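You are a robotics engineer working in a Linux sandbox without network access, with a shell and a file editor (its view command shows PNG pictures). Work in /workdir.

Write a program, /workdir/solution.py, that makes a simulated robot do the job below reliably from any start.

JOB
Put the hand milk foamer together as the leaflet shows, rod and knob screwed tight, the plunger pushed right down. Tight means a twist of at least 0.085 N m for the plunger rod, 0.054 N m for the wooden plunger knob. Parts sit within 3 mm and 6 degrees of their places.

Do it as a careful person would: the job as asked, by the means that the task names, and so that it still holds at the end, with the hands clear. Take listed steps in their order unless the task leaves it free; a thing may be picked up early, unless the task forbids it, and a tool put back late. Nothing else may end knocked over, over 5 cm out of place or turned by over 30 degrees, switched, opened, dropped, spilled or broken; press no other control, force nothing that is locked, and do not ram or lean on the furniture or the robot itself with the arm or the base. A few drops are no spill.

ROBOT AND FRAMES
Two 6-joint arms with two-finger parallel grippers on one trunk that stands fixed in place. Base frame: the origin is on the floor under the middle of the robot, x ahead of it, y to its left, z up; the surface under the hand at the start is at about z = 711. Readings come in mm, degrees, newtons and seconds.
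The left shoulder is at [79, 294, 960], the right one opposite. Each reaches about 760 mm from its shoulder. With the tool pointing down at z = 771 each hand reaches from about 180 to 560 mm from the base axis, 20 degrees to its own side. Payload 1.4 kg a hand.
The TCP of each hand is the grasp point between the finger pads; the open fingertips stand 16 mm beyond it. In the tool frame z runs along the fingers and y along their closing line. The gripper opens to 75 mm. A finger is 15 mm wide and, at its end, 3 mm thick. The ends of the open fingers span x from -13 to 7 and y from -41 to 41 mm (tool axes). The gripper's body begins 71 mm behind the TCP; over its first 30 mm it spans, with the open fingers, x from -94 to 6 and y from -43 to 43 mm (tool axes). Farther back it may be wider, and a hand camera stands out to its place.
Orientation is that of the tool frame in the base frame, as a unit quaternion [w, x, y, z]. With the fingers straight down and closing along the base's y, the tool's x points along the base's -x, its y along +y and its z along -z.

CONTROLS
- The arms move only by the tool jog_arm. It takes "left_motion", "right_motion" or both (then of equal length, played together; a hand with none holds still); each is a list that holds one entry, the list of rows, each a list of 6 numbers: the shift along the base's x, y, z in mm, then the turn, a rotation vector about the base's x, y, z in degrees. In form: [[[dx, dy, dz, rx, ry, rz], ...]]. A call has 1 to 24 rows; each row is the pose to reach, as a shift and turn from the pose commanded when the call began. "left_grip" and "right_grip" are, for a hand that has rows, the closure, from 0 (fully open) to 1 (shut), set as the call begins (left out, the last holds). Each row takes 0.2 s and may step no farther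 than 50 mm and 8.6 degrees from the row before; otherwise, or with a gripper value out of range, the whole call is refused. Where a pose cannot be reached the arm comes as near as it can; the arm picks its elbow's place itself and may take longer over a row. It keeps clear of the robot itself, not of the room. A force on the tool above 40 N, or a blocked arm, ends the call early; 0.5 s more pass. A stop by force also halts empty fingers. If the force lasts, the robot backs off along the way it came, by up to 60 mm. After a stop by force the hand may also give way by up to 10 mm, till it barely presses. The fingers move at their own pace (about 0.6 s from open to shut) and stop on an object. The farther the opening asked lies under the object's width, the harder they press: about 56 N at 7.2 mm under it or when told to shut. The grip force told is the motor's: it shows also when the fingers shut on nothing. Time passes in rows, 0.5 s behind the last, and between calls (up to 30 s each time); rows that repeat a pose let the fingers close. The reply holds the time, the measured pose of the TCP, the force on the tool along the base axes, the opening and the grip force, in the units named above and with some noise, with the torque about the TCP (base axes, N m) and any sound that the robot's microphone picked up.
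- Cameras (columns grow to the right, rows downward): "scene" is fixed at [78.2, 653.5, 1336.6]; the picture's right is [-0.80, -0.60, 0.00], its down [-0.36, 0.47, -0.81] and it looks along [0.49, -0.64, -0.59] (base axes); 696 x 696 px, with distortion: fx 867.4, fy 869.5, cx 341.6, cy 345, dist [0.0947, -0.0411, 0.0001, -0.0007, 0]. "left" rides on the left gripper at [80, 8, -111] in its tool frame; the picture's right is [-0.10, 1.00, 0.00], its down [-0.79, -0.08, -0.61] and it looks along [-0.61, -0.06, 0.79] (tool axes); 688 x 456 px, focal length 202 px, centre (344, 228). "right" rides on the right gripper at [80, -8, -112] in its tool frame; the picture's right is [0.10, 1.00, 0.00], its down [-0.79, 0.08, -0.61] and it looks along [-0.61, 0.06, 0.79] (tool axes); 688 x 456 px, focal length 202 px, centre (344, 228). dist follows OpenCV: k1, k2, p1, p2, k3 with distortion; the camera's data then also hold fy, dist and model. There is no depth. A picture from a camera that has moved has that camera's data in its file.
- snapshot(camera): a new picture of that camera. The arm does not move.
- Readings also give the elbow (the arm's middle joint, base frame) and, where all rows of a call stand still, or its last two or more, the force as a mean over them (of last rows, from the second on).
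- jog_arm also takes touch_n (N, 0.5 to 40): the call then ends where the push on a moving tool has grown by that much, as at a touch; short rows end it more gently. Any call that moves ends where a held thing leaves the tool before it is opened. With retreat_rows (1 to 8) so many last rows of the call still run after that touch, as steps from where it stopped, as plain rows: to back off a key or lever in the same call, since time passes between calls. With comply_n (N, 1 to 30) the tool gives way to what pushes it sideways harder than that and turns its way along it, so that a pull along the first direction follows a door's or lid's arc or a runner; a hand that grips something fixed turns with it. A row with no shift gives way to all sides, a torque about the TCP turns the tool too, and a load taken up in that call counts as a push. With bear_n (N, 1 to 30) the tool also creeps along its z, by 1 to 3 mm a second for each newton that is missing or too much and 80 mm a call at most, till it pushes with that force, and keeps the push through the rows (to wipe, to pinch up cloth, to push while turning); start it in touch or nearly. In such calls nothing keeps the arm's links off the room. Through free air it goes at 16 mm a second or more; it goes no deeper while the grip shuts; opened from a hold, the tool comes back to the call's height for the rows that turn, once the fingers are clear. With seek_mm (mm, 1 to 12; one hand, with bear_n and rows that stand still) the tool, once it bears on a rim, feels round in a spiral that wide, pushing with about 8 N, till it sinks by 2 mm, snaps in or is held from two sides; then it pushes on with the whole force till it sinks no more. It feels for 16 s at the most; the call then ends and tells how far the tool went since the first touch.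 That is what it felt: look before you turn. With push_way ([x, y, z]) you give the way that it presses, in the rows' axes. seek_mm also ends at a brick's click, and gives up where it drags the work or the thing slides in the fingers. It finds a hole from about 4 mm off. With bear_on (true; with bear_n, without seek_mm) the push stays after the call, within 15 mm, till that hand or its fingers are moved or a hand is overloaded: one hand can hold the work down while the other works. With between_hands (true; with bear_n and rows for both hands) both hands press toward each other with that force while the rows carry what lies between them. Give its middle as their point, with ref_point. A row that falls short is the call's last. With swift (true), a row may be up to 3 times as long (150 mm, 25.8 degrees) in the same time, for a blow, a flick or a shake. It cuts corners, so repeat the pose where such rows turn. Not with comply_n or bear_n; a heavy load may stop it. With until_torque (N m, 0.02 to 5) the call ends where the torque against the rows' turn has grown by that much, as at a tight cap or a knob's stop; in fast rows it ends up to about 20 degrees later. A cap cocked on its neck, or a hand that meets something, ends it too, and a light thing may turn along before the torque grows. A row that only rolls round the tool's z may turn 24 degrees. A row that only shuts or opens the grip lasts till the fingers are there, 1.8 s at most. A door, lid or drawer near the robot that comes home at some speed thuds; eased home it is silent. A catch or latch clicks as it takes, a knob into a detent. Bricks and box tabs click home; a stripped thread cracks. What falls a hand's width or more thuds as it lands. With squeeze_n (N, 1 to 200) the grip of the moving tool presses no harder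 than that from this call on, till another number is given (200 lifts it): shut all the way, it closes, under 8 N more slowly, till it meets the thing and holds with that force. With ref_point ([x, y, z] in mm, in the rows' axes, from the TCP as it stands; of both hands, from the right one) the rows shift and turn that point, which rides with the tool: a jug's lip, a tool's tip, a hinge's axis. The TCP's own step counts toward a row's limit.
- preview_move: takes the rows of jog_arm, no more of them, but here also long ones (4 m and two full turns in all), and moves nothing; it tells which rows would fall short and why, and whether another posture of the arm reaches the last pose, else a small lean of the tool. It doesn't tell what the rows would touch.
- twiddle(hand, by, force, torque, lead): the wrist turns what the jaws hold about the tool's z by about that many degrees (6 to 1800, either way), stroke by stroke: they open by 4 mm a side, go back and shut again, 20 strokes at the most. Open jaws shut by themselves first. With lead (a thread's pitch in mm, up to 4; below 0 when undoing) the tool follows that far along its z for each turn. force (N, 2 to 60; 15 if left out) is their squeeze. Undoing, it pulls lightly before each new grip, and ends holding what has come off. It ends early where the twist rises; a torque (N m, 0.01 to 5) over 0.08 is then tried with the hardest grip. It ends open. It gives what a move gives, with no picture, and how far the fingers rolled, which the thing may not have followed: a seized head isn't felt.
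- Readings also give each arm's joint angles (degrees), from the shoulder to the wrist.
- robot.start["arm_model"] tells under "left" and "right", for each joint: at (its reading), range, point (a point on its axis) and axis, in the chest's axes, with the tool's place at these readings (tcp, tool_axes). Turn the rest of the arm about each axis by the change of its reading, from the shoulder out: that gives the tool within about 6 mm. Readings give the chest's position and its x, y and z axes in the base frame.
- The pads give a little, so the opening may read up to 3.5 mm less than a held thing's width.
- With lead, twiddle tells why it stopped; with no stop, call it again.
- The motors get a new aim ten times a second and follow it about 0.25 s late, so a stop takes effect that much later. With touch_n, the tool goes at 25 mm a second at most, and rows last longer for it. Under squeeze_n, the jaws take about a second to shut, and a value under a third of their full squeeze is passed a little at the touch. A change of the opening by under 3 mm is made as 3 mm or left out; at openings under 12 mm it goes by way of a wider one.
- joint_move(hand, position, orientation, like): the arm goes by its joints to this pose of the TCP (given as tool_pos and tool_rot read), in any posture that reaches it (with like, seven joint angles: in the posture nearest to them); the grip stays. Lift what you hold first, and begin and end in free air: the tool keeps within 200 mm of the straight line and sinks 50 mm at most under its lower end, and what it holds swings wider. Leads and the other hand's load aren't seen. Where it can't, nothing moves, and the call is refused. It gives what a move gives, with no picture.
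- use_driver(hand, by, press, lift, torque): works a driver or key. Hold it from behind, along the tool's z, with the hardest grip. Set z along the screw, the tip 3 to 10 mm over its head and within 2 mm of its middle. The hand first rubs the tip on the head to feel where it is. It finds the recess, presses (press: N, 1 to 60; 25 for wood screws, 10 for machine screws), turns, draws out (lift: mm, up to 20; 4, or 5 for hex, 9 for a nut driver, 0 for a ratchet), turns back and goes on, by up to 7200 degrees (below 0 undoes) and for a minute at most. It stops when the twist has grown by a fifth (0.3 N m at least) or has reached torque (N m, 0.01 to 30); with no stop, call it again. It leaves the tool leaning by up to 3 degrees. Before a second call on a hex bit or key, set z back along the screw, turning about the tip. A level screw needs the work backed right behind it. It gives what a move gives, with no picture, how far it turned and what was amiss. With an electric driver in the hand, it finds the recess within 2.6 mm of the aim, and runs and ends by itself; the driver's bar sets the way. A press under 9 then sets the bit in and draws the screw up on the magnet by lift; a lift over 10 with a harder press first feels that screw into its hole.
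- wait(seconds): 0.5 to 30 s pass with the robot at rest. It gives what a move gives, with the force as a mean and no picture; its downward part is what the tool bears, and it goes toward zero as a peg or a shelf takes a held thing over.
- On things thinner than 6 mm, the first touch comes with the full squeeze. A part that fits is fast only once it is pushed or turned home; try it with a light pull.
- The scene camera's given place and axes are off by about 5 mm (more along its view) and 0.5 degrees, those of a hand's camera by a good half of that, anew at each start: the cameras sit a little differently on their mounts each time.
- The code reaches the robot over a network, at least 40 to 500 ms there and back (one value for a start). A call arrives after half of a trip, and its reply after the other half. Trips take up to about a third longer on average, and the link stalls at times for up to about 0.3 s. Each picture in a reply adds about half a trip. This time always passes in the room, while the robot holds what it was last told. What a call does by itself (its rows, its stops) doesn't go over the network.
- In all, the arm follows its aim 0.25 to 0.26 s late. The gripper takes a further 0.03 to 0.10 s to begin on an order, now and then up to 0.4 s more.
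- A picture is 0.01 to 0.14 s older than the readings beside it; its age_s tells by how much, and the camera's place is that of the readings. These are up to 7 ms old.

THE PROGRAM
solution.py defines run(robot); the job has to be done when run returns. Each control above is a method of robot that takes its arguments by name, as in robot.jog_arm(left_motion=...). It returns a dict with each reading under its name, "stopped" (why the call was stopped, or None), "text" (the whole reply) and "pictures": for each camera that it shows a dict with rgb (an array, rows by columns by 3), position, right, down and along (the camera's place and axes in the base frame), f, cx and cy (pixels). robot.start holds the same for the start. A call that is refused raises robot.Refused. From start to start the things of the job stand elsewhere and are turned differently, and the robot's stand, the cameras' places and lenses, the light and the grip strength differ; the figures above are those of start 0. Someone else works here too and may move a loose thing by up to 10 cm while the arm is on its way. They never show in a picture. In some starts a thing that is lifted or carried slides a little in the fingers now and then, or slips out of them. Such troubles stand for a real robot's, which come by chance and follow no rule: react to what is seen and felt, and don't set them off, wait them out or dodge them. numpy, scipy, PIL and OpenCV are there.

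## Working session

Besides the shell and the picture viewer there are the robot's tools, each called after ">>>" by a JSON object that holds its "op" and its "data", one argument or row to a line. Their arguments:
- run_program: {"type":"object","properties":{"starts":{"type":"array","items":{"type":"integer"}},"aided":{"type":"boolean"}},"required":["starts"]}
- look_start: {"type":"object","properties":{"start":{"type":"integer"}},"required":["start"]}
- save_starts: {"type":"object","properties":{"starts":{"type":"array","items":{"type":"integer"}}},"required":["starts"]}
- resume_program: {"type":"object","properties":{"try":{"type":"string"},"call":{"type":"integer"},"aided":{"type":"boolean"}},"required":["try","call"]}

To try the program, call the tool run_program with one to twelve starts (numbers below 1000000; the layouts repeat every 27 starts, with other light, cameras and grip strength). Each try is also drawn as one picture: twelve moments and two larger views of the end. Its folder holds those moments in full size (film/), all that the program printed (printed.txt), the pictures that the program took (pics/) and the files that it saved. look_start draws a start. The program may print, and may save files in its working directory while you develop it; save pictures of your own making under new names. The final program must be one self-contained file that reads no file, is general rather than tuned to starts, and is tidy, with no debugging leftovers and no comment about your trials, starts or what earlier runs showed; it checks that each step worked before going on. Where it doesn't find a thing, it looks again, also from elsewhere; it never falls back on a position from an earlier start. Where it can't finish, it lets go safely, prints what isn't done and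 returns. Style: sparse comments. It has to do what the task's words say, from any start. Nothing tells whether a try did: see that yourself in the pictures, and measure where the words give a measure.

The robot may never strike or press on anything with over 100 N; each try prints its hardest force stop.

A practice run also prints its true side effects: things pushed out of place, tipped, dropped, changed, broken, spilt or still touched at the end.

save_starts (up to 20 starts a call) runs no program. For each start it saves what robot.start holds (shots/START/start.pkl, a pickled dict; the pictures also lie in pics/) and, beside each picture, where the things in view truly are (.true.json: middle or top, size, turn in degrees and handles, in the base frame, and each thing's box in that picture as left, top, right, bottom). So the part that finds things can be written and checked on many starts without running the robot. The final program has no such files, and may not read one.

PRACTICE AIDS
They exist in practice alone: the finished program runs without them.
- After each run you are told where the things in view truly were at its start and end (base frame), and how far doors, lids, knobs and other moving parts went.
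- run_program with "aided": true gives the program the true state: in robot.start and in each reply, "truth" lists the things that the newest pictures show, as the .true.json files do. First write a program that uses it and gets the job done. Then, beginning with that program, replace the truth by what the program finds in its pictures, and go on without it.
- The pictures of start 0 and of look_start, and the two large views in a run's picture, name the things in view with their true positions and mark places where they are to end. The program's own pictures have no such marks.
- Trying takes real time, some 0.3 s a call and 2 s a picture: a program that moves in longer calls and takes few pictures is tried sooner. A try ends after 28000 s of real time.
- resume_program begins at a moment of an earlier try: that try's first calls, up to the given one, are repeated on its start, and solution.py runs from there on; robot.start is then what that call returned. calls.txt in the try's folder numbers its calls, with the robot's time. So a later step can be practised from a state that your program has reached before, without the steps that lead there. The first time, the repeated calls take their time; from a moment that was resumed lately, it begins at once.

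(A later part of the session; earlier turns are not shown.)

```bash
cd /workdir; cat src/c_arm.py; cat src/d_world.py
```

```text
# ---------------------------------------------------------------- the arms

LINKS = np.array([[20, 0, 0], [0, 0, 264], [245, 0, 60], [74, 0, 0], [0, 0, 0], [166.3, 0, -44]], float)
FLANGE = np.array([[0, 0, 1], [0, 1, 0], [-1, 0, 0]], float)
LOWEST = np.array([-140, -80, 30, -85, 5, -116])
HIGHEST = np.array([165, 114, 170, 85, 175, 116])
FRICTION = np.array([0.23, 0.9, 0.32, 0.18, 0.3, 0.25])
COARSENESS = np.array([0.8, 0.1, 0.8, 0.1, 0.1, 0.04])
STIFFNESS = np.array([80, 80, 80, 10, 10, 10]) * RAD
OFFSET_DOUBT = np.array([0.5, 0.5, 0.5, 3.5, 2.5, 2.5])
SAG = np.array([0, 0.04, 0.02, 0.4, 0.7, 0])
PLAY = np.array([0.1, 0, 0, 0.04, 0.05, 0])
PLAY_DOUBT = np.array([0.05, 0, 0, 0.04, 0.04, 0])
BORNE = np.triu(np.ones((6, 5)), -1) * [1.2, 0.9, 0.4, 0.35, 0.6] * 9.81e-3
DAMPING = 0.01
STRAIGHT = 13.8
FULL_WIDTH = 75.0
WANDER = np.array([0.05, 0.04, 0.04, 0.07, 0.06, 0.1, 0.35, 0.35, 0.35])


class Arm:
    """One arm: its nominal kinematics, the errors on top of them as learnt from pictures, and plain moves."""

    def __init__(self, robot, belief, side):
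        self.robot, self.belief, self.side = robot, belief, side
        self.sign = s = 1 if side == 'left' else -1
        self.shoulder = np.round(robot.start['chest position']) + [60, 300 * s, 0]
        self.axes = np.array([[0, 0, -s], [0, 1, 0], [0, 1, 0], [0, 1, 0], [0, 0, s], [-s, 0, 0]], float)
        along = unit(np.array([-0.609, -0.0597 * s, 0.7909]))
        right = unit(np.array([-0.0975 * s, 0.9952, 0]))
        right = unit(right - along * (right @ along))
        self.told_mount = frame([80, 7.8 * s, -110.9], np.c_[right, np.cross(along, right), along])
        self.mount = self.told_mount
        self.joint_slot = belief.add(np.c_[OFFSET_DOUBT, [0.12] * 6, [0.12] * 6, 0.3 * SAG, PLAY_DOUBT].ravel())
        self.base_slot = belief.add([30, 30, 30, 0.2, 0.2, 0.4, 1.5, 1.5, 1.5])
        self.tool_slot = belief.add([0.8, 0.4, 1.0, 0.2, 0.2, 0.2])
        belief.x[self.joint_slot] = np.c_[np.zeros((6, 3)), SAG, PLAY].ravel()
        belief.x[self.base_slot][3:6] = 0.2 * s, -0.45, 0
        belief.x[self.tool_slot][3:] = 0.07, -0.19, 0
        self.wander_slot = belief.add(WANDER)
        self.q, self.lag, self.width, self.torque = None, 0.0, FULL_WIDTH, np.zeros(3)
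        self.lead = np.array([-FRICTION, FRICTION])
        self.read(robot.start)
        self.aim = self.nominal(self.q)
        belief.update(self.jacobian(self.aim[:3, 3])[:3], np.eye(3) / 5 ** 2, np.zeros(3))

    def chain(self, q):
        p, R, points, axes = self.shoulder, np.eye(3), [], []
        for axis, link, angle in zip(self.axes, LINKS, q - [0, 0, 90, 0, 90, 0]):
            points.append(p)
            axes.append(R @ axis)
            R = R @ rot(axis * angle)
            p = p + R @ link
        return frame(p, R @ FLANGE), np.array(points), np.array(axes)

    def nominal(self, q):
        return self.chain(q)[0]

    def joints(self, T):
        """The readings for a nominal pose, or None."""
        R, s = T[:3, :3], self.sign
        wrist = T[:3, 3] - R @ [44, 0, 166.3] - self.shoulder
        az = np.arctan2(wrist[1], wrist[0]) / RAD
        Q = rot([0, 0, -az]) @ R
        pitch = (np.arctan2(-Q[2, 2], Q[0, 2]) / RAD + 90) % 360 - 90
        yaw = np.arcsin(np.clip(Q[1, 2], -1, 1)) / RAD
        M = (rot([0, pitch, 0]) @ rot([0, 0, yaw])).T @ Q
        out = np.hypot(wrist[0], wrist[1]) - 20 - 74 * np.cos(pitch * RAD)
        up = wrist[2] + 74 * np.sin(pitch * RAD)
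        upper, fore, span = 264.0, np.hypot(245, 60), np.hypot(out, up)
        if not upper - fore < span < upper + fore:
            return None
        q2 = 90 - (np.arctan2(up, out) + np.arccos((upper ** 2 + span ** 2 - fore ** 2) / (2 * upper * span))) / RAD
        q3 = 180 + (np.arctan2(60, 245) - np.arccos((upper ** 2 + fore ** 2 - span ** 2) / (2 * upper * fore))) / RAD
        return np.array([-s * az, q2, q3, pitch - q2 - q3 + 90, 90 + s * yaw, -s * np.arctan2(M[2, 1], M[1, 1]) / RAD])

    def error_terms(self, q):
        """What each joint's error depends on: its angle, its load and its play, and a seeming shift of the whole arm."""
        T, points, axes = self.chain(q)
        centres = np.vstack([(points[1:4] + points[2:5]) / 2, points[4] + np.outer([30, 90], T[:3, 2])])
        lever = BORNE @ centres - BORNE.sum(1)[:, None] * points
        load = lever[:, 0] * axes[:, 1] - lever[:, 1] * axes[:, 0]
        terms = np.c_[np.ones(6), np.sin(q * RAD), np.cos(q * RAD), load, np.r_[self.lag, np.tanh(load[1:] / 0.03)]]
        J = np.c_[np.cross(axes, T[:3, 3] - points) / 1000, axes]
        return terms, J @ np.linalg.inv(J.T @ J + DAMPING ** 2 * np.eye(6))[:, :3] / 1000 / RAD

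    def bend(self, q):
        """The part of the joints' errors that grows as the elbow straightens; it follows the posture only slowly."""
        return self.error_terms(q)[1] @ self.belief.x[self.base_slot][:3]

    def true_chain(self, q):
        x, (terms, give) = self.belief.x, self.error_terms(q)
        wander, base, tool = x[self.wander_slot], x[self.base_slot], x[self.tool_slot]
        q = q + np.sum(terms * x[self.joint_slot].reshape(terms.shape), 1) + wander[:6] + give @ base[:3]
        T, points, axes = self.chain(q)
        B = shifted(turned(np.eye(4), rot(base[3:6]), self.shoulder), base[6:] + wander[6:])
        return B @ T @ frame(tool[:3], rot(tool[3:])), carry(B, points), axes @ B[:3, :3].T

    def pose(self, q=None):
        return self.true_chain(self.q if q is None else q)[0]

    def camera(self):
        return self.pose() @ self.mount

    def jacobian(self, at):
        (T, points, axes), (terms, give) = self.true_chain(self.q), self.error_terms(self.q)
        each = np.c_[RAD * np.cross(axes, at - points), axes].T
        J = np.zeros((6, len(self.belief.x)))
        J[:, self.joint_slot] = (each[:, :, None] * terms).reshape(6, -1)
        J[:, self.base_slot] = np.c_[each @ give, twist_map(np.eye(3), self.shoulder, at)[:, 3:], np.eye(6, 3)]
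        J[:, self.tool_slot] = twist_map(T[:3, :3], T[:3, 3], at)
        J[:, self.wander_slot] = np.c_[each, np.eye(6, 3)]
        return J

    def solve(self, T, within=0.05):
        """The readings at which the tool truly has the pose T, or None."""
        guess = T @ inverse(self.pose()) @ self.nominal(self.q)
        if self.joints(guess) is None:
            guess = shifted(guess, 45 * unit(self.shoulder - T[:3, 3]))
        for _ in range(10):
            q = self.joints(guess)
            if q is None or np.any((q < LOWEST - 10) | (q > HIGHEST + 10)):
                return None
            error = inverse(self.pose(q)) @ T
            if norm(error[:3, 3]) + 3 * norm(rotvec(error[:3, :3])) < within:
                sound = np.all((q > LOWEST) & (q < HIGHEST)) and abs(self.bend(q)[2]) < 0.55 * (q[2] - STRAIGHT)
                return q if sound else None
            guess = guess @ error
        return None

    def moved_to(self, q):
        if self.q is not None:
            change = np.abs(q - self.q)
            keep = np.exp(-np.r_[change[:6] / 25 + change.sum() / 300, [change.sum() / 150] * 3] - 0.002)
            self.belief.fade(self.wander_slot, keep, WANDER * np.sqrt(1 - keep ** 2))
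            self.lag = float(np.clip(self.lag - (q - self.q)[0] / PLAY[0], -1, 1))
            self.belief.fade(self.wander_slot, 1.0, np.eye(9)[0] * min(0.06, 0.015 + 0.02 * change.sum()))
        self.q = q

    def read(self, reply):
        s = self.side
        q = np.delete(reply[s + '_joint angles'], 2)
        T, points, axes = self.chain(q)
        J = RAD * np.cross(axes, T[:3, 3] - points)
        self.moved_to(q + J @ np.linalg.solve(J.T @ J + 3 * np.eye(3), reply[s + '_tool_pos'] - T[:3, 3]))
        self.width = reply[s + '_gripper_width']
        self.torque = np.array(reply[s + '_torque'])

    def picture(self):
        picture = Picture(self.robot.snapshot(camera=self.side)['pictures'][self.side])
        picture.mask_hand(self.mount, self.width)
        return picture

    def send(self, aims, width=None, **options):
        """Commands a list of joint aims, one a row, in as many calls as it takes."""
        if width is not None:
            options[self.side + '_grip'] = float(np.clip(1 - width / FULL_WIDTH, 0, 1))
        poses, last = [], self.aim
        for q in aims:
            T = self.nominal(q)
            shift, turn = T[:3, 3] - last[:3, 3], rotvec(T[:3, :3] @ last[:3, :3].T)
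            count = int(max(norm(shift) / 45, norm(turn) / 8.2) / (3 if options.get('swift') else 1)) + 1
            poses += [frame(last[:3, 3] + shift * k / count, rot(turn * k / count) @ last[:3, :3])
                      for k in range(1, count + 1)]
            last = T
        while poses:
            size = 24
            while any(norm(rotvec(T[:3, :3] @ self.aim[:3, :3].T)) > 170 for T in poses[:size]):
                size -= 1
            part, poses = poses[:size], poses[size:]
            rows = [[*map(float, T[:3, 3] - self.aim[:3, 3]), *map(float, rotvec(T[:3, :3] @ self.aim[:3, :3].T))]
                    for T in part]
            reply = self.robot.jog_arm(**{self.side + '_motion': [rows]}, **options)
            self.read(reply)
            self.aim = part[-1]
            if reply['stopped']:
                self.aim = self.nominal(self.q)
                return reply
        return reply

    def leading(self, way):
        """How far each joint's aim has to lie ahead for it to move that way (-1 to 1) against its friction."""
        return self.lead.mean(0) + way * (self.lead[1] - self.lead[0]) / 2

    def pressing(self, q, force):
        """How far the aims have to lie from the posture q for the tool to press straight down with that force."""
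        if not force:
            return 0.0
        T, points, axes = self.true_chain(q)
        return -force * np.cross(axes, T[:3, 3] - points)[:, 2] / 1000 / STIFFNESS

    def follow(self, waypoints, step=30.0, turn=6.0, press=0.0, rest=True, **options):
        """Moves through joint waypoints and comes to rest."""
        path = [self.q]
        for q in waypoints:
            a, b = self.nominal(path[-1]), self.nominal(q)
            count = int(max(norm(b[:3, 3] - a[:3, 3]) / step, np.abs(q - path[-1]).max() / turn,
                            np.abs(self.bend(q) - self.bend(path[-1])).max() / 0.5)) + 1
            path += list(np.linspace(path[-1], q, count + 1)[1:])
        aims, way = [], np.zeros(6)
        for a, b in zip(path, path[1:]):
            way = np.clip(way + 25 * (b - a), -1, 1)
            aims.append(b + self.leading(way) + self.pressing(b, press))
        eased = aims[-1] + self.leading(0.3 * way) - self.leading(way)
        return self.send(aims + ([aims[-1]] * 3 + [eased] if rest else []), **options)

    def lean(self, before, after, **options):
        """Changes the force with which the tool presses down, where it stands."""
        forces = np.linspace(before, after, 2 + int(abs(after - before) / 4))[1:]
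        return self.send([self.q + self.leading(0) + self.pressing(self.q, f) for f in forces], **options)

    def nudge(self, change, learn=True, **options):
        """Moves the joints by a little, and learns their friction from where they stop."""
        start, way = self.q, np.sign(change) * (np.abs(change) > 0.02)
        aims = [start + change * t + self.leading(way * u) for t, u in ((0, 0.8), (0.4, 1), (0.8, 1), (1, 1), (1, 1), (1, 1))]
        reply = self.send(aims + [start + change + self.leading(0.3 * way)], **options)
        for j in np.flatnonzero(way * learn):
            self.lead[int(way[j] > 0), j] += 0.35 * np.clip((start + change - self.q)[j], -0.3, 0.3)
        return reply

    def inch(self, at, shift, turn=(0, 0, 0), **options):
        """Shifts a point by a few millimetres, with the joints that do so most finely."""
        weight = np.array([1, 1, 0.5, 0.2, 0.2, 0])
        A = self.rates(at) * weight[:, None]
        change = np.linalg.solve(A.T @ A + np.diag(COARSENESS ** 2), A.T @ (np.r_[shift, turn] * weight))
        change[[0, 2]] *= np.abs(change[[0, 2]]) > 0.2
        free, fixed = [1, 3, 4, 5], A[:, [0, 2]] @ change[[0, 2]]
        A = A[:, free]
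        change[free] = np.linalg.solve(A.T @ A + np.diag(COARSENESS[free] ** 2), A.T @ (np.r_[shift, turn] * weight - fixed))
        return self.nudge(change, **options)

    def rates(self, at):
        """The shift of a point and the turn for one degree of each joint, as columns."""
        _, points, axes = self.true_chain(self.q)
        return np.c_[RAD * np.cross(axes, at - points), axes].T

    def line(self, T, start=None, step=10.0):
        """Joint waypoints along the straight line to the true pose T, or None."""
        A = self.pose() if start is None else start
        shift, turn = T[:3, 3] - A[:3, 3], rotvec(T[:3, :3] @ A[:3, :3].T)
        count = int(max(norm(shift) / step, norm(turn) / 8)) + 1
        path = [self.solve(frame(A[:3, 3] + shift * k / count, rot(turn * k / count) @ A[:3, :3]))
                for k in range(1, count + 1)]
        return None if any(q is None for q in path) else path

    def slide(self, T, step=10.0, **options):
        path = self.line(T, step=max(step, 4))
        if path is None:
            raise Trouble(f'the {self.side} arm cannot reach')
        return self.follow(path, step + 0.5, **options)

    def grip(self, width, **options):
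        q = self.joints(self.aim)
        return self.send([q], width, **options)


# ---------------------------------------------------------------- the table and what is on it

FOUND = 0.42
SEEN = 0.12
MARGIN = 18.0
ALOFT = 930.0
FINGER_SKIN = np.array([[5 + a * (back - 5), b * thick * (1 - 0.4 * a), z]
                        for z, back, thick in ((16, -7, 3), (6, -16, 4.5), (-6, -25, 7), (-18, -32, 10), (-30, -40, 15),
                                               (-42, -48, 20), (-54, -75, 25), (-64, -94, 25))
                        for a in (0, 0.33, 0.67, 1) for b in (0, 1)])
PALM_SKIN = np.vstack([box_points(np.linspace(-94, 6, 8), np.linspace(-46, 46, 7), (-62, -96)),
                       box_points((-74, -44, -14), (-30, 0, 30), (-125, -160, -200)),
                       box_points((10, 30, 50), (-10, 10), (-114,)),
                       box_points((68, 96), (-20, 0, 20), (-104, -130))])


class World:
    def __init__(self, robot):
        self.robot, self.belief = robot, Belief()
        self.arms = [Arm(robot, self.belief, side) for side in ('left', 'right')]
        self.left, self.right = self.arms
        self.things = {name: Body(self.belief, name, shape) for name, shape in SHAPES.items()}
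        self.fixtures = {}
        self.front, self.back, self.left_end = 300.0, 740.0, 460.0

    def __getitem__(self, name):
        return self.things[name]

    def present(self):
        return [b for b in self.things.values() if b.known and b.root().known]

    def group(self, body):
        return [b for b in self.present() if b.rides_on(body)]

    def gaps(self, body, spots):
        """The room left round a thing if it stood at each of these spots."""
        solids = [(b.shape, b.pose()) for b in self.present() if not b.rides_on(body)] + list(self.fixtures.values())
        return np.min([np.full(len(spots), 500.0)] + [shape.distance(carry(inverse(T), spots + h * UP))
                       for shape, T in solids for h in (5, 25, 60)], 0) - body.shape.radius

    def calibrate(self, arm, pictures):
        """Finds how the camera truly sits on the hand, from the fingers in several pictures laid over each other."""
        blend = Picture({'rgb': np.mean([p.rgb for p in pictures], 0), 'f': pictures[0].f,
                         'cx': pictures[0].centre[0] + 0.5, 'cy': pictures[0].centre[1] + 0.5})
        rows = carry_rows(inverse(arm.told_mount), finger_outline(arm.width))
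        e = blend.match(rows, np.zeros(3), np.diag(np.square([3, 3, 3, 0.25, 0.25, 0.25])))[0]
        arm.mount = arm.told_mount @ inverse(frame(e[:3], rot(e[3:])))

    def take_room(self, arm, picture):
        def doubt():
            J = arm.jacobian(np.zeros(3))[3:]
            return J, J @ self.belief.P @ J.T

        J, S = doubt()
        R = arm.camera()[:3, :3]
        turn, noise = picture.room_turn(R, S)
        if turn @ np.linalg.solve(S + noise, turn) > 20:
            return
        H, R = np.linalg.inv(noise), rot(turn) @ R
        if norm(turn) > 1:
            self.belief.update(J, H, H @ turn, narrow=False)
        self.belief.update(doubt()[0], H, H @ rotvec(R @ arm.camera()[:3, :3].T))

    def snap(self, arm, picture=None):
        """Takes a picture, or one taken at the present posture, and works out the camera's pose for it."""
        picture = picture or arm.picture()
        self.take_room(arm, picture)
        picture.camera = arm.camera()
        return picture

    @staticmethod
    def unhidden(rows, eye, solids):
        for shape, T in solids:
            X, spot = carry(inverse(T), rows[:, :3]), carry(inverse(T), eye)
            ray, middle = unit(X - spot), shape.height / 2 * UP - spot
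            near = norm(np.cross(ray, middle), axis=1) < np.hypot(shape.radius, shape.height / 2)
            if near.any():
                near[near] = shape.hides(X[near], spot)
                rows = rows[~near]
        return rows

    def edges_of(self, body, T, camera, picture, others):
        """The edges of a thing at the pose T that the picture should show, in the camera's frame."""
        eye = carry(inverse(T), camera[:3, 3])
        rows = carry_rows(T, body.shape.outline(eye, max(0.8, 2 * norm(eye - body.shape.height / 2 * UP) / picture.f)))
        solids = [(b.shape, pose) for b, pose in others if b is not body and not b.shape.clear]
        shown = self.unhidden(rows[picture.shows(carry(inverse(camera), rows[:, :3]))], camera[:3, 3], solids)
        return carry_rows(inverse(camera), shown), len(shown) / max(len(rows), 1)

    def template(self, picture, bodies, move, screens=()):
        """The edges and coloured dots of some things after a move, in the camera's frame; none from behind glass."""
        eye, edges, dots = picture.camera[:3, 3], [], []
        solids = [(b.shape, move @ b.pose()) for b in bodies] + [(b.shape, b.pose()) for b in screens]
        for i, (shape, T) in enumerate(solids[:len(bodies)]):
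            spot, others = carry(inverse(T), eye), solids[:i] + solids[i + 1:]
            rows = shape.outline(spot, np.clip(3 * norm(spot) / picture.f, 2, shape.radius / 2 + 2))
            rows = rows[rows[:, 6] >= 0]
            rows[:, 6] = shape.clear
            edges.append(self.unhidden(carry_rows(T, rows), eye, others))
            dots.append(self.unhidden(carry_rows(T, shape.patches(spot)), eye, others))
        edges, dots = (carry_rows(inverse(picture.camera), np.vstack(rows)) for rows in (edges, dots))
        return edges[::1 + len(edges) // 200], dots

    def mask(self, picture, body):
        """The pixels in which a standing thing is not confused with others."""
        drums = [carry(inverse(picture.camera) @ b.pose(), drum) for b in self.present()
                 if not b.rides_on(body) and not b.shape.clear for drum in b.shape.skin()]
        return picture.without(X for X in drums if X[:, 2].min() > 20)

    def rate(self, picture, body, move, shifts, free):
        """How well a thing, with all that is on it, would fit if it were moved and then shifted by each of shifts."""
        edges, dots = self.template(picture, self.group(body), move)
        return picture.rate(edges, dots, shifts @ picture.camera[:3, :3], free)

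    def compare(self, picture, bodies, shift):
        """The scores of the edges that show only if these things have stayed, and only if they have shifted."""
        screens = [b for b in self.present() if b not in bodies]
        cases = [self.template(picture, bodies, move, screens)[0] for move in (np.eye(4), frame(shift))]
        span, scores = np.arange(-2, 2.1, 0.5), []
        for edges, rival in (cases, cases[::-1]):
            apart = norm(picture.project(edges[:, None, :3]) - picture.project(rival[:, :3]), axis=2)
            edges = edges[apart.min(1, initial=9) > 3]
            scores.append(picture.rate(edges, np.zeros((0, 7)), box_points(span, span, [0]), picture.free)[0].max())
        return scores

    def track(self, picture, body):
        """Looks for a thing round its believed pose, as it may slide in the fingers or be dragged on the table.
        Gives the score there, or None if it is out of view."""
        if body.parent:
            tool, span, free = body.parent.pose(), np.arange(-12, 12.1, 1.2), picture.free
            shifts, pivot = box_points(span, [0], span) @ tool[:3, :3].T, carry(tool, [0, 0, 10])
            angles = np.arange(-36, 37, 3.0)
            moves = [turned(np.eye(4), rot(angle * tool[:3, 1]), pivot) for angle in angles]
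        else:
            span, free = np.arange(-16, 16.1), self.mask(picture, body)
            shifts, angles, moves = box_points(span, span, [0]), np.zeros(1), [np.eye(4)]
        score, shown = np.moveaxis([self.rate(picture, body, move, shifts, free) for move in moves], 1, 0)
        far = np.hypot(norm(shifts, axis=1), angles[:, None] / 2)
        if shown.flat[far.argmin()] < 0.15:
            return None
        i, j = np.unravel_index(np.argmax(score * (1 - far / 150)), score.shape)
        if score[i, j] > max(SEEN, 1.15 * score[far < 1.8].max()):
            body.move(shifted(moves[i], shifts[j]))
            body.loosen([1.5, 1.5, 1.5, 1, 2, 1] if body.parent else [1, 1, 0, 0, 0, 0])
        return score[i, j]

    def measure(self, arm, picture, body, others):
        """Fits one thing in a picture. Gives the share of its edges that were found, or None if it is out of view."""
        camera, middle = arm.camera(), body.point(body.shape.height / 2)
        rows, visible = self.edges_of(body, body.pose(), camera, picture, others)
        if len(rows) < 14 or visible < 0.2:
            return None
        J = np.kron(np.eye(2), camera[:3, :3].T) @ (body.jacobian(middle) - arm.jacobian(middle))
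        S = J @ self.belief.P @ J.T
        e, H, g, share = picture.match(rows, carry(inverse(camera), middle), S, body.shape.clear)
        if e @ (g - H @ e) > 30:
            share = min(share, 0.3)
        if share > FOUND:
            # A held thing looks the same in every picture, so further ones add little.
            weight = 1 / (1 + body.root().repeats) ** 2 if body.rides_on(arm) else 1
            self.belief.update(J, weight * H, weight * g)
        return share

    def look(self, arm, *restless, picture=None):
        """Takes a picture into the filter, and notes for each thing how well it was where it is believed to be."""
        picture = self.snap(arm, picture)
        for body in restless:
            body.score = self.track(picture, body)
        others = [(b, b.pose()) for b in self.present()]
        near = [b for b, T in others if norm(T[:3, 3] - picture.camera[:3, 3]) < 480]
        near.sort(key=lambda b: (b.shape.clear, np.trace(b.doubt(arm)[:3, :3]) / b.shape.radius))
        for body, _ in others:
            body.match = None
        for body in near:
            body.match = self.measure(arm, picture, body, others)
        for body, _ in others:
            body.repeats += body.parent is arm and self.seen(body)
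        picture.camera = arm.camera()
        return picture

    def seen(self, body):
        return any((b.match or 0) > FOUND for b in self.group(body))

    def clearance(self, arm, poses, width=None, ignore=(), between=()):
        """The least gap for each tool pose between the hand, with what it holds, and everything else."""
        poses = np.array(poses).reshape(-1, 4, 4)
        fingers = np.vstack(both_fingers(FINGER_SKIN, arm.width if width is None else width))
        tool = inverse(arm.pose())
        held = [carry(tool @ b.pose(), drum) for b in self.group(arm) for drum in b.shape.skin()]
        skin = np.vstack([PALM_SKIN, fingers] + held)
        X = np.einsum('nij,kj->nki', poses[:, :3, :3], skin) + poses[:, None, :3, 3]
        gap = X[:, :len(PALM_SKIN), 2].min(1) - TABLE
        wrist, along = poses[:, :3] @ [-44, 0, -166, 1], poses[:, :3, 2]
        out = unit((wrist - arm.shoulder) * [1, 1, 0])
        knuckle = wrist - 74 * unit(out * np.sum(out * along, 1, keepdims=True) + UP * along)
        for shape, T in self.fixtures.values():
            for joint in (wrist, knuckle, knuckle - 80 * out):
                gap = np.minimum(gap, shape.distance(carry(inverse(T), joint)) - 42)
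        solids = [(b.shape, b.pose(), b in between) for b in self.present() if not b.rides_on(arm) and b not in ignore]
        for shape, T, gripped in solids + [(shape, T, False) for shape, T in self.fixtures.values()]:
            Y = X[:, :len(PALM_SKIN)] if gripped else X
            gap = np.minimum(gap, shape.distance(carry(inverse(T), Y.reshape(-1, 3))).reshape(len(Y), -1).min(1))
        return gap

    def raised(self, arm, T, z):
        """The pose T lifted to the height z, and drawn in toward the shoulder as far as the reach demands."""
        inward = unit((arm.shoulder - T[:3, 3]) * [1, 1, 0])
        for pull in range(0, 160, 15):
            via = shifted(T, max(z - T[2, 3], 0) * UP + pull * inward)
            if arm.solve(via, 1) is not None:
                return via
        return None

    def route(self, arm, start, T, z, radius):
        """Joint waypoints up from start to the height z, across (drawn in to radius, if given) and down to T."""
        rising = z > start[2, 3] + 1
        a, b = self.raised(arm, start, z) if rising else start, self.raised(arm, T, z)
        if a is None or b is None:
            return None
        turns = [b]
        if radius:
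            outs = [(via[:3, 3] - arm.shoulder) * [1, 1, 0] for via in (a, b)]
            a_in, b_in = (shifted(via, unit(out) * min(radius - norm(out), 0)) for via, out in zip((a, b), outs))
            climb = b[2, 3] - a[2, 3]
            turns = [a_in, shifted(a_in, climb * UP) if climb > 0 else shifted(b_in, -climb * UP), b_in, b]
        up, down = arm.line(a, start, 20) if rising else [arm.q], arm.line(T, b, 20)
        turns = [arm.solve(via) for via in turns]
        if up is None or down is None or any(q is None for q in turns):
            return None
        return up, up[-1:] + turns, down

    def plan(self, arm, T, floor=TABLE, width=None):
        """Joint waypoints to the true pose T by the lowest way above the floor that is clear, or None."""
        start, best = arm.pose(), (-np.inf, None)
        ends = np.minimum(self.clearance(arm, [start, T], width) - 3, MARGIN)
        low, high = sorted([start[2, 3], T[2, 3]])
        heights = np.arange(max(low, floor), max(high + 80, TABLE + 330), 24)
        for radius, z in itertools.product((None, 420, 330), heights):
            route = self.route(arm, start, T, z, radius)
            if route is None:
                continue
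            up, turns, down = route
            across = [arm.pose(q) for a, b in zip(turns, turns[1:])
                      for q in np.linspace(a, b, int(np.abs((b - a) * [4, 3, 3, 2, 2, 1]).max() / 6) + 2)]
            steps = norm(np.diff([P[:3, 3] for P in across], axis=0), axis=1) + 1
            along = np.r_[0, np.cumsum(steps)]
            need = np.minimum(MARGIN, np.minimum(ends[0] + along / 3, ends[1] + (along[-1] - along) / 3))
            gap = self.clearance(arm, [arm.pose(q) for q in up] + across + [arm.pose(q) for q in down], width)
            spare = np.min(gap - np.r_[[ends[0]] * len(up), need, [ends[1]] * len(down)])
            if spare > best[0] and gap.min() > min(4, *ends):
                best = spare, up + turns[1:] + down
            if spare >= 0:
                break
        return best[1]

    def go(self, arm, path, width=None):
        if arm.follow(path, width=width)['stopped']:
            raise Trouble(f'the {arm.side} hand was stopped on its way')

    def travel(self, arm, T, floor=TABLE, width=None):
        path = self.plan(arm, T, floor, width)
        if path is None:
            raise Trouble(f'there is no clear way for the {arm.side} hand')
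        self.go(arm, path, width)

    def park(self, arm):
        T = frame([290, 380 * arm.sign, 960], attitude(0, 10))
        if norm(arm.pose()[:3, 3] - T[:3, 3]) > 30:
            self.travel(arm, T, ALOFT)

    def make_room(self, arm):
        self.park(self.right if arm is self.left else self.left)

    def stances(self, arm, point, grip, rises, **how):
        """The pose grip (relative to an upright frame at point) turned to each way that is in reach and clear over
        the range of rises, as (merit, pose), best first."""
        ahead = np.arctan2(*(point - arm.shoulder)[1::-1]) / RAD + np.arctan2(*grip[:2, 1]) / RAD
        found = []
        for yaw in range(-120, 121, 10) if norm(point - arm.shoulder) < 800 else ():
            T = frame(point, rot([0, 0, ahead + yaw])) @ grip
            joints = [arm.solve(shifted(T, rise * UP), 1) for rise in rises]
            if all(q is not None for q in joints):
                room = min(np.min(np.minimum(q - LOWEST, HIGHEST - q)) for q in joints)
                found.append((min(room, 25) / 3 - abs(yaw) / 40, T))
        if not found:
            return []
        heights = np.linspace(rises[0], rises[-1], 2 + int((rises[-1] - rises[0]) / 20))
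        gaps = self.clearance(arm, [shifted(T, h * UP) for _, T in found for h in heights], **how)
        found = [(merit + min(gap, 20) / 2 - 2 * max(10 - gap, 0), T)
                 for (merit, T), gap in zip(found, gaps.reshape(len(found), -1).min(1)) if gap > 3]
        return sorted(found, key=lambda s: -s[0])
```

```bash
cd /workdir; cat src/e_finder.py; cat src/f_handling.py
```

```text
# ---------------------------------------------------------------- finding things

# Two sets of poses from which the left hand sees the table: position, yaw and pitch. The right hand mirrors them.
LOOKOUTS = ((((400, 230, 960), -15, 25), ((380, 170, 960), -45, 10), ((380, 300, 960), 20, 30)),
            (((440, 300, 950), -35, 15), ((440, 90, 950), -10, 15), ((430, 160, 950), 35, 15)))
PEG_HEIGHT = 22.0
PLANT = Lathe((0, 0), (56, 0), (56, 90), (30, 90), (30, 250), (75, 250), (75, 380), (100, 380), (100, 620), (0, 620))
PEG = Lathe((0, 0), (6, 0), (6, 32), (0, 32))


class Finder:
    def __init__(self, world):
        self.world, self.calibrated = world, False

    def tour(self, lookouts):
        """Pictures of the whole table, each with the arm and the posture that it was taken at."""
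        w, views = self.world, []
        for arm in w.arms:
            w.make_room(arm)
            for (x, y, z), yaw, pitch in lookouts:
                w.travel(arm, frame([x, y * arm.sign, z], attitude(yaw * arm.sign, pitch)), ALOFT)
                views.append((arm, arm.q, arm.picture()))
            if not self.calibrated:
                w.calibrate(arm, [picture for owner, _, picture in views if owner is arm])
        w.park(w.right)
        self.calibrated = True
        self.replay(views, w.snap)
        return views

    def replay(self, views, use):
        now = [(arm, arm.q) for arm in self.world.arms]
        for arm, q, picture in views:
            arm.moved_to(q)
            use(arm, picture=picture)
        for arm, q in now:
            arm.moved_to(q)

    def scan(self, pictures, body, xs, ys, z):
        """The best score for a thing on a grid at the height z, and its place."""
        w = self.world
        spots = box_points(xs, ys, [z]).reshape(len(xs), len(ys), 3)
        total, weight = np.zeros((2, len(xs), len(ys)))
        for picture in pictures:
            free, (score, shown) = w.mask(picture, body), np.zeros((2, len(xs), len(ys)))
            for i, j in itertools.product(range(0, len(xs), 30), range(0, len(ys), 30)):
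                cell = np.s_[i:i + 30, j:j + 30]
                X = spots[cell].reshape(-1, 3)
                if picture.shows(carry(inverse(picture.camera), X)).any():
                    rated = w.rate(picture, body, frame(X.mean(0) - body.point()), X - X.mean(0), free)
                    score[cell], shown[cell] = np.reshape(rated, (2, *score[cell].shape))
            shown *= shown > 0.3
            total += shown * (score + cv2.dilate(score, np.ones((5, 5))) * (len(pictures) > 1))
            weight += shown
        merit = (total / np.maximum(weight, 0.6 * min(len(pictures), 3)) / min(len(pictures), 2)).ravel()
        spots = spots.reshape(-1, 3)
        if z < TABLE + 5:
            merit[w.gaps(body, spots) < -8] = 0
        return merit.max(), spots[merit.argmax()]

    def locate(self, pictures, body, least, near=None):
        """Searches for a thing that stands upright, and puts it there if it scores well enough."""
        w, handle = self.world, self.world['handle']
        low, high, step = np.array([w.front, -480]), np.array([w.back, w.left_end]), 3.0
        if near is not None:
            low, high, step = np.maximum(low, near[:2] - 130), np.minimum(high, near[:2] + 130), 2.0
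        xs, ys = (np.arange(a, b, step) for a, b in zip(low, high))
        before = body.known, handle.known
        body.known, handle.known = True, handle.known and body is not handle.parent
        heights = (TABLE, TABLE + PEG_HEIGHT) if 'disc' in body.name else (TABLE,)
        score, spot = max((self.scan(pictures, body, xs, ys, z) for z in heights), key=lambda found: found[0])
        body.known, handle.known = before
        if score > least:
            body.put(None, frame(spot), [3, 3, 0.1 if spot[2] == TABLE else 0.5, 0.1, 0.1, 3])
            if body is w['holder']:
                self.find_handle(pictures)
        return score > least

    def find_handle(self, pictures):
        w, cup, handle = self.world, self.world['holder'], self.world['handle']
        handle.put(cup, frame([HANDLE_OUT, 0, 0]), [1, 0.1, 1, 0, 0, 0])
        merit = []
        for angle in range(0, 360, 30):
            move = turned(np.eye(4), rot(angle * UP), cup.point())
            shifts = np.array([(rot(a * UP) - np.eye(3)) @ (move @ handle.pose() - cup.pose())[:3, 3] for a in range(-15, 15, 2)])
            rated = [w.rate(p, handle, move, shifts, p.free) for p in pictures]
            merit += list(sum(score * shown for score, shown in rated) / (0.5 + sum(shown for _, shown in rated)))
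        cup.move(turned(np.eye(4), rot((2 * np.argmax(merit) - 15) * UP), cup.point()))

    def find_plant(self, pictures):
        """Finds the potted plant by the near side of its stems."""
        spots = box_points(np.arange(450, 800, 4), np.arange(-500, 500, 4), [TABLE])
        green = count = 0
        for p in pictures:
            X = carry(inverse(p.camera), spots[:, None] + box_points([-12], [0], np.arange(80, 160, 8)))
            green += np.sum(p.shows(X) * p.at(cv2.GaussianBlur(p.paint('green'), (0, 0), 2), p.project(X)), 1)
            count += p.shows(X).sum(1)
        merit = green / (count + 10)
        if merit.max() > 0.2:
            self.world.fixtures['plant'] = PLANT, frame(spots[merit.argmax()])

    @staticmethod
    def table_beyond(pictures, line, way):
        """How far the table top goes on from a line of points on it: to the first long edge that the pictures agree on."""
        offsets, votes = np.arange(-8, 130, 2.0), 0
        for p in pictures:
            X = carry(inverse(p.camera), line + offsets[:, None, None] * way)
            grey, shown = sample(p.soft, p.project(X)).mean(2), p.shows(X)
            steps = np.array([np.median(step[both]) if both.sum() > 30 else 0
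                              for step, both in zip(grey[3:] - grey[:-3], shown[3:] & shown[:-3])])
            votes += np.clip(steps, -10, 10)
        votes = np.abs(votes)
        return offsets[np.argmax(votes > 0.8 * votes.max())] + 3 if votes.max() > 15 else 0.0

    def find_bounds(self, pictures):
        w = self.world
        corners = np.array([b.point() + side * b.shape.radius for b in w.present() if not b.parent for side in (-1, 1)])
        (front, right, _), (back, left, _) = corners.min(0), corners.max(0)
        line = np.linspace([front, right - 150, TABLE], [front, left, TABLE], 120)
        w.front = front - self.table_beyond(pictures, line, [-1, 0, 0])
        line = np.linspace([w.front + 10, left, TABLE], [back, left, TABLE], 80)
        w.left_end = left + self.table_beyond(pictures, line, [0, 1, 0])
        w.back = max([back] + [T[0, 3] for _, T in w.fixtures.values()])
        w.fixtures['back'] = Block([0, -600, 0], [100, 600, 300]), frame([w.back + 25, 0, TABLE], rot([0, 15, 0]))

    def find_rest(self):
        w = self.world
        black, red = (w[name].point() * [1, 1, 0] + TABLE * UP for name in ('black disc', 'red disc'))
        board = frame((black + red) / 2, swing(np.array([1.0, 0, 0]), unit(black - red)))
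        w.fixtures.update({'rest': (Block([-82, -27, 0], [82, 27, 12]), board),
                           'black peg': (PEG, frame(black)), 'red peg': (PEG, frame(red))})

    def search(self, bodies):
        """Looks all over the table for things, and again from elsewhere for those not found."""
        w = self.world
        for lookouts in LOOKOUTS:
            views = self.tour(lookouts)
            pictures = [picture for _, _, picture in views]
            if 'plant' not in w.fixtures:
                self.find_plant(pictures)
            for body in bodies:
                if not body.known:
                    self.locate(pictures, body, 0.15)
            self.replay(views, w.look)
            missing = [body.name for body in bodies if not body.known]
            if not missing:
                return pictures
        raise Trouble(f'the {" and the ".join(missing)} cannot be seen standing on the table')

    def survey(self):
        w = self.world
        w['rod'].put(w['stand'], frame(6 * UP), [0.5, 0.5, 0.3, 1.5, 1.5, 0])
        pictures = self.search([b for b in w.things.values() if b.name not in ('handle', 'rod')])
        self.find_bounds(pictures)
        self.find_rest()

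    def find(self, body):
        if not body.root().known:
            self.search([body.root()])

    def confirm(self, arm, body):
        """Looks at a standing thing. Raises Moved if it is not where it was, having found it again if it can."""
        w, root = self.world, body.root()
        for _ in range(2):
            picture = w.look(arm, root)
            if root.score is None or root.score > SEEN and w.seen(root):
                return
            root.jolt(2)
        if self.locate([picture], root, max(0.25, 1.3 * root.score), root.point()):
            w.look(arm, root)
        elif root.score > 1.5 * SEEN:
            return
        else:
            root.known = False
        raise Moved(f'the {root.name} is not where it was')

    def confirm_seat(self, arm, body):
        """Sees that a thing sits where it was put. Raises Moved if it stands on the table instead."""
        w = self.world
        for _ in range(2):
            self.confirm(arm, body)
            if w.seen(body):
                return
        if self.locate([picture for _, _, picture in self.tour(LOOKOUTS[0])], body, 0.25):
            raise Moved(f'the {body.name} has come off')

# ---------------------------------------------------------------- picking up, fitting and putting down

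# Where a thing is gripped: the part, the height of the fingers' lowest corner on it, and its width there.
HOLDS = {
    'holder': (('holder', 12, 67.5), ('handle', 62, 16.6)),
    'beaker': (('beaker', 85, 60),),
    'plate': (('plate', 1.2, 52),),
    'black disc': (('black disc', -5, 52),),
    'spacer': (('spacer', 1.2, 17.8),),
    'red disc': (('red disc', -5, 52),),
    'rod': (('rod', 100, 6.2),),
    'lid': (('lid', 15.5, 22),),
    'knob': (('knob', 5, 26.7),),
}
SQUEEZE = {'holder': 200, 'handle': 200, 'rod': 45}
# Where a hole is felt for: along and across the camera's view, which tells distance least well.
PROBES = ((0, 0), (-1, 0), (1, 0), (-2, 0), (2, 0), (0, 0), (-3, 0), (3, 0), (-0.5, 1), (0.5, -1), (1.5, 1), (-1.5, -1),
          (-4, 0), (4, 0))
Way = collections.namedtuple('Way', 'merit arm pitch part low width pose')
Errand = collections.namedtuple('Errand', 'goal rises ignore')
Sweep = collections.namedtuple('Sweep', 'angle arm part low width grip')


def hold(low, pitch):
    """The tool's pose on an upright thing, with the fingers' lowest corner at the height low."""
    across = pitch / 7.5 - 1
    drop = max((edge - across) * np.sin(pitch * RAD) for edge in (6.5, -5.9))
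    return frame((low + drop) * UP, attitude(0, pitch)) @ inverse(frame([across, 0, 16]))


def opened(width, by=22):
    return min(FULL_WIDTH, width + by)


class Hands:
    def __init__(self, world, finder):
        self.world, self.finder = world, finder
        self.spot = Body(world.belief, 'table')
        self.way, self.held = None, None

    def ways(self, body):
        """All ways to grip a thing where it stands, best first."""
        w, found = self.world, []
        for name, low, width in HOLDS['rod' if w['rod'].parent is body else body.name]:
            part = w[name]
            low = max(low, TABLE + 1.2 - part.point()[2])
            for arm, pitch in itertools.product(w.arms, (0, 15, 30, 45)):
                for merit, T in w.stances(arm, part.point(), hold(low, pitch), (0, 45), width=opened(width),
                                          between=w.group(part) if name == 'plate' else [part]):
                    if body.name == 'holder':
                        in_line = abs(T[:3, 1] @ unit(w['handle'].point() - body.point()))
                        merit += 3 * in_line if name == 'handle' else -5 if in_line < 0.7 else -np.inf
                    if merit > -np.inf:
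                        found.append(Way(merit - pitch / 6, arm, pitch, part, low, width, T))
        return sorted(found, key=lambda way: -way.merit)

    def choose(self, body, errands):
        """The best way to grip a thing for the first of these errands that can be done, and the path to there."""
        w, kinds = self.world, {}
        for way in self.ways(body):
            kinds.setdefault((way.arm, way.pitch, way.part), way)
        for goal, rises, ignore in errands:
            rated = []
            for way in kinds.values():
                there = w.stances(way.arm, goal, shifted(way.pose, -body.point()), rises,
                                  width=opened(way.width, 16), ignore=ignore + w.group(body))
                rated += [way._replace(merit=way.merit + merit) for merit, _ in there[:1]]
            for way in sorted(rated, key=lambda way: -way.merit):
                path = w.plan(way.arm, shifted(way.pose, 45 * UP), width=opened(way.width))
                if path:
                    return way, path
                del kinds[way.arm, way.pitch, way.part]
        raise Trouble(f'no hand can get at the {body.name}')

    def take(self, body, errands):
        way, path = self.choose(body, errands)
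        w, arm, part = self.world, way.arm, way.part
        grip = shifted(way.pose, -part.point())
        w.make_room(arm)
        w.go(arm, path, opened(way.width))
        for rise in (16, 0):
            self.finder.confirm(arm, part)
            if norm(part.point() + grip[:3, 3] - way.pose[:3, 3]) > 12:
                raise Moved(f'the {body.name} stands aside')
            arm.slide(shifted(grip, part.point() + rise * UP), 10 if rise else 6)
        for _ in range(4):
            self.finder.confirm(arm, part)
            miss = part.point() + grip[:3, 3] - arm.pose()[:3, 3]
            if norm(miss * [1, 1, 1.4]) < 1.7:
                break
            arm.inch(arm.pose()[:3, 3], miss)
        self.shut(arm, part, way.width, SQUEEZE.get(part.name, 30))
        base, self.way, self.held = body.parent, way, body
        body.hand_to(arm)
        arm.slide(shifted(arm.pose(), 24 * UP), 6)
        if base:
            base.jolt(3)
        self.check_grip(1.0)

    def shut(self, arm, part, width, squeeze):
        arm.grip(0, squeeze_n=squeeze)
        if not -4.5 < arm.width - width < 2.5:
            self.open_and_rise(arm, opened(width))
            part.jolt(4)
            raise Trouble(f'the fingers missed the {part.name}')

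    def check_grip(self, shaken=0.0, *restless):
        """Looks how the held thing lies in the fingers, or finds that it has gone."""
        w, way, body = self.world, self.way, self.held
        if way.arm.width < way.width - 4.5:
            self.way = self.held = None
            body.settle(TABLE, 0)
            body.known = False
            raise Trouble(f'the {body.name} slipped out of the fingers')
        for amount in (shaken, 1, 2):
            pivot = carry(inverse(body.pose()), way.part.point(way.low + 6))
            if amount:
                body.loosen(amount * np.array([1.5, 1.5, 1.5, 1.5, 2, 1]), pivot)
            w.look(way.arm, *[body] * (amount > 0.2), *restless)
            if w.seen(body):
                return

    def upright(self):
        """The tool's pose, relative to the foot of what it holds, that stands that thing upright."""
        foot = self.held.point()
        return shifted(turned(self.way.arm.pose(), swing(self.held.pose()[:3, 2], UP), foot), -foot)

    def bring(self, errand):
        """Carries the held thing to the highest of the errand's rises over its goal; False if that is out of reach."""
        w, arm, (goal, rises, ignore) = self.world, self.way.arm, errand
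        for _, T in w.stances(arm, goal, self.upright(), rises, ignore=ignore, width=opened(self.way.width, 16))[:6]:
            path = w.plan(arm, shifted(T, rises[-1] * UP))
            if path:
                w.make_room(arm)
                w.go(arm, path)
                self.check_grip(0.5)
                return True
        return False

    def open_and_rise(self, arm, width):
        arm.grip(width, squeeze_n=200)
        above = self.world.raised(arm, arm.pose(), arm.pose()[2, 3] + 45)
        if above is not None:
            arm.slide(above)

    def let_go(self):
        way, self.way, self.held = self.way, None, None
        self.open_and_rise(way.arm, opened(way.width, 16))

    def set_down(self, errands):
        """Stands the held thing on the first of these places that is in reach."""
        arm, body = self.way.arm, self.held
        spot = next((errand.goal for errand in errands if self.bring(errand)), None)
        if spot is None:
            raise Trouble(f'there is no room to put the {body.name} down')
        self.spot.put(None, frame(spot), np.zeros(6))
        self.hover(self.spot, 4, 3)
        self.check_grip(0.15)
        arm.inch(body.point(), (TABLE - 1.5 - body.point()[2]) * UP, learn=False)
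        body.settle(TABLE, 1.5)
        self.let_go()
        self.finder.confirm(arm, body)

    def over(self, target, height):
        """The tool's pose that holds its load on the target's axis at that height."""
        foot = self.held.point()
        T = turned(self.way.arm.pose(), swing(self.held.pose()[:3, 2], target.pose()[:3, 2]), foot)
        return shifted(T, target.point(height) - foot)

    def hover(self, target, height, within, aside=0.0):
        arm, body = self.way.arm, self.held
        for _ in range(8):
            miss = target.point(height) + aside - body.point()
            lean = rotvec(swing(body.pose()[:3, 2], target.pose()[:3, 2]))
            if norm(miss[:2]) < within and abs(miss[2]) < 1 and norm(lean) < 1.5:
                return
            if norm(miss) > 5 or norm(lean) > 2.5:
                arm.slide(shifted(self.over(target, height + 1), aside), 4)
                self.check_grip(0.15)
            else:
                arm.inch(body.point(), miss, lean)

    def watch(self, target, dragged, play=None):
        """Looks at the held thing after it has touched its target. Gives where its foot is on the target."""
        target.jolt(dragged)
        if play:
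            self.held.tie(target, play)
        self.check_grip(0, target.root())
        return self.held.seen_from(target)

    def sink(self, target, mouth, enough):
        """Lets the held thing down on the target's mouth for as long as it goes deeper. Gives where its foot gets to."""
        step, least = self.held.seen_from(target)[2] - mouth + 4, 0.2
        while True:
            self.way.arm.inch(self.held.point(), -min(step, 7) * UP, learn=False)
            foot = self.watch(target, 1.2)
            if not least < mouth - foot[2] < enough:
                return foot
            step, least = 4, mouth - foot[2] + 1.5

    def caught(self, target):
        """Lifts the held thing to see whether the plunger comes along; None if the picture does not tell."""
        w, arm = self.world, self.way.arm
        start, before = arm.pose(), self.held.point()
        arm.slide(shifted(start, 25 * UP), 6)
        plunger = [b for b in w.group(w['plate']) if b.name != 'lid']
        stayed, risen = w.compare(w.snap(arm), plunger, self.held.point() - before)
        arm.slide(start, 4)
        arm.inch(self.held.point(), (before[2] - 1 - self.held.point()[2]) * UP, learn=False)
        self.watch(target, 2.5)
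        return None if max(stayed, risen) < 0.22 else risen > stayed

    def enter(self, target, fit):
        """Feels for the target's mouth with the held thing, at one point after another, till it goes on."""
        arm, body, unsure = self.way.arm, self.held, 0
        view = unit((body.point() - arm.camera()[:3, 3]) * [1, 1, 0])
        for along, across in PROBES:
            aside = fit.play * (along * view + across * np.cross(UP, view))
            self.hover(target, fit.mouth + 2, 0.45 * fit.play, aside)
            self.watch(target, 0.3)
            self.hover(target, fit.mouth + 2, 0.45 * fit.play, aside)
            foot = self.sink(target, fit.mouth, min(5.5, 0.7 * (fit.mouth - fit.seat)))
            depth, short, off = fit.mouth - foot[2], foot[2] - fit.seat, norm(foot[:2])
            if depth > 5.5 and fit.mouth - fit.seat > 5.5:
                return
            if short < 2.2 and off < 2.6:
                verdict = self.caught(target)
                unsure += verdict is None and short < 1.1 and off < 1.8
                if verdict or unsure == 3:
                    return
            arm.inch(body.point(), (3 + np.clip(depth, 1, 4)) * UP, learn=False)
            self.watch(target, 0.7)
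        self.withdraw(target, fit)

    def withdraw(self, target, fit):
        self.way.arm.slide(self.over(target, fit.mouth + 15), 6)
        raise Trouble(f'the {self.held.name} does not go on the {target.name}')

    def lower(self, target, height, play):
        """Slides the held thing along the target's axis down to that height. Gives how far short it stays."""
        now = self.held.seen_from(target)[2]
        for _ in range(2 + int((now - height) / 30)):
            if now > height + 1.5:
                self.way.arm.slide(self.over(target, max(height, now - 35)), 4)
                now = self.watch(target, 1.5, play)[2]
        return now - height

    def arc(self, arm, about, angle, start, step):
        count = int(abs(angle) / step) + 1
        path = [arm.solve(turned(start, rot(UP * angle * k / count), about)) for k in range(1, count + 1)]
        return list(itertools.takewhile(lambda q: q is not None, path))

    def sweep(self, part, low, width, pitches):
        """The widest clear sweep of a hand round a part that it grips at the height low, or None."""
        w, best = self.world, None
        for arm, pitch in itertools.product(w.arms, pitches):
            ahead = np.arctan2(*(part.point() - arm.shoulder)[1::-1]) / RAD
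            grips = [frame(R=rot([0, 0, ahead + yaw])) @ hold(low, pitch) for yaw in range(-105, 106, 10)]
            poses = [shifted(grip, part.point()) for grip in grips]
            outward, angle = unit((part.point() - arm.shoulder) * [1, 1, 0]), -10
            for grip, T, gap in zip(grips, poses, w.clearance(arm, poses, opened(width), between=[part])):
                fine = gap > 10 and all(arm.solve(shifted(T, d), 1) is not None for d in (8 * outward, -6 * UP))
                angle = angle + 10 if fine else -10
                above = [shifted(T, h * UP) for h in np.linspace(10, part.shape.height - low + 25, 5)]
                if (angle > (best.angle if best else 20) and arm.solve(above[-1], 1) is not None
                        and w.clearance(arm, above, opened(width), between=[part]).min() > 7):
                    best = Sweep(angle, arm, part, low, width, grip)
        return best

    def go_round(self, sweep):
        self.world.make_room(sweep.arm)
        self.world.travel(sweep.arm, shifted(sweep.grip, sweep.part.point() + 18 * UP), width=opened(sweep.width))
        self.finder.confirm(sweep.arm, sweep.part)

    def stroke(self, sweep, press, angle):
        """Turns a part clockwise while pressing it down, and swings back open. Gives the turn and the twist met."""
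        arm, part, angle = sweep.arm, sweep.part, min(angle, sweep.angle)
        arm.slide(shifted(sweep.grip, part.point()), 6)
        self.shut(arm, part, sweep.width, 200)
        start, swift, twists = arm.pose(), angle > 100, []
        axis = carry(start, carry(inverse(start), part.point(sweep.low + 8)) * [1, 0, 1])
        path = self.arc(arm, axis, -angle, start, 11 if swift else 4)
        arm.lean(0, press)
        for piece in np.array_split(path, 1 if swift else 3) if len(path) > 2 else ():
            arm.follow(piece, turn=13, press=press, rest=False, swift=swift)
            twists.append(arm.torque[2])
        arm.lean(press, 0)
        arm.grip(opened(sweep.width))
        back = rotvec(start[:3, :3] @ arm.pose()[:3, :3].T)[2] % 360
        part.jolt(2.5)
        if not twists or back > 300:
            raise Trouble(f'the {part.name} is out of reach')
        arm.follow(self.arc(arm, axis, back, arm.pose(), 14) or [arm.q], turn=16, swift=True)
        return back, np.mean(twists[-2:])
```

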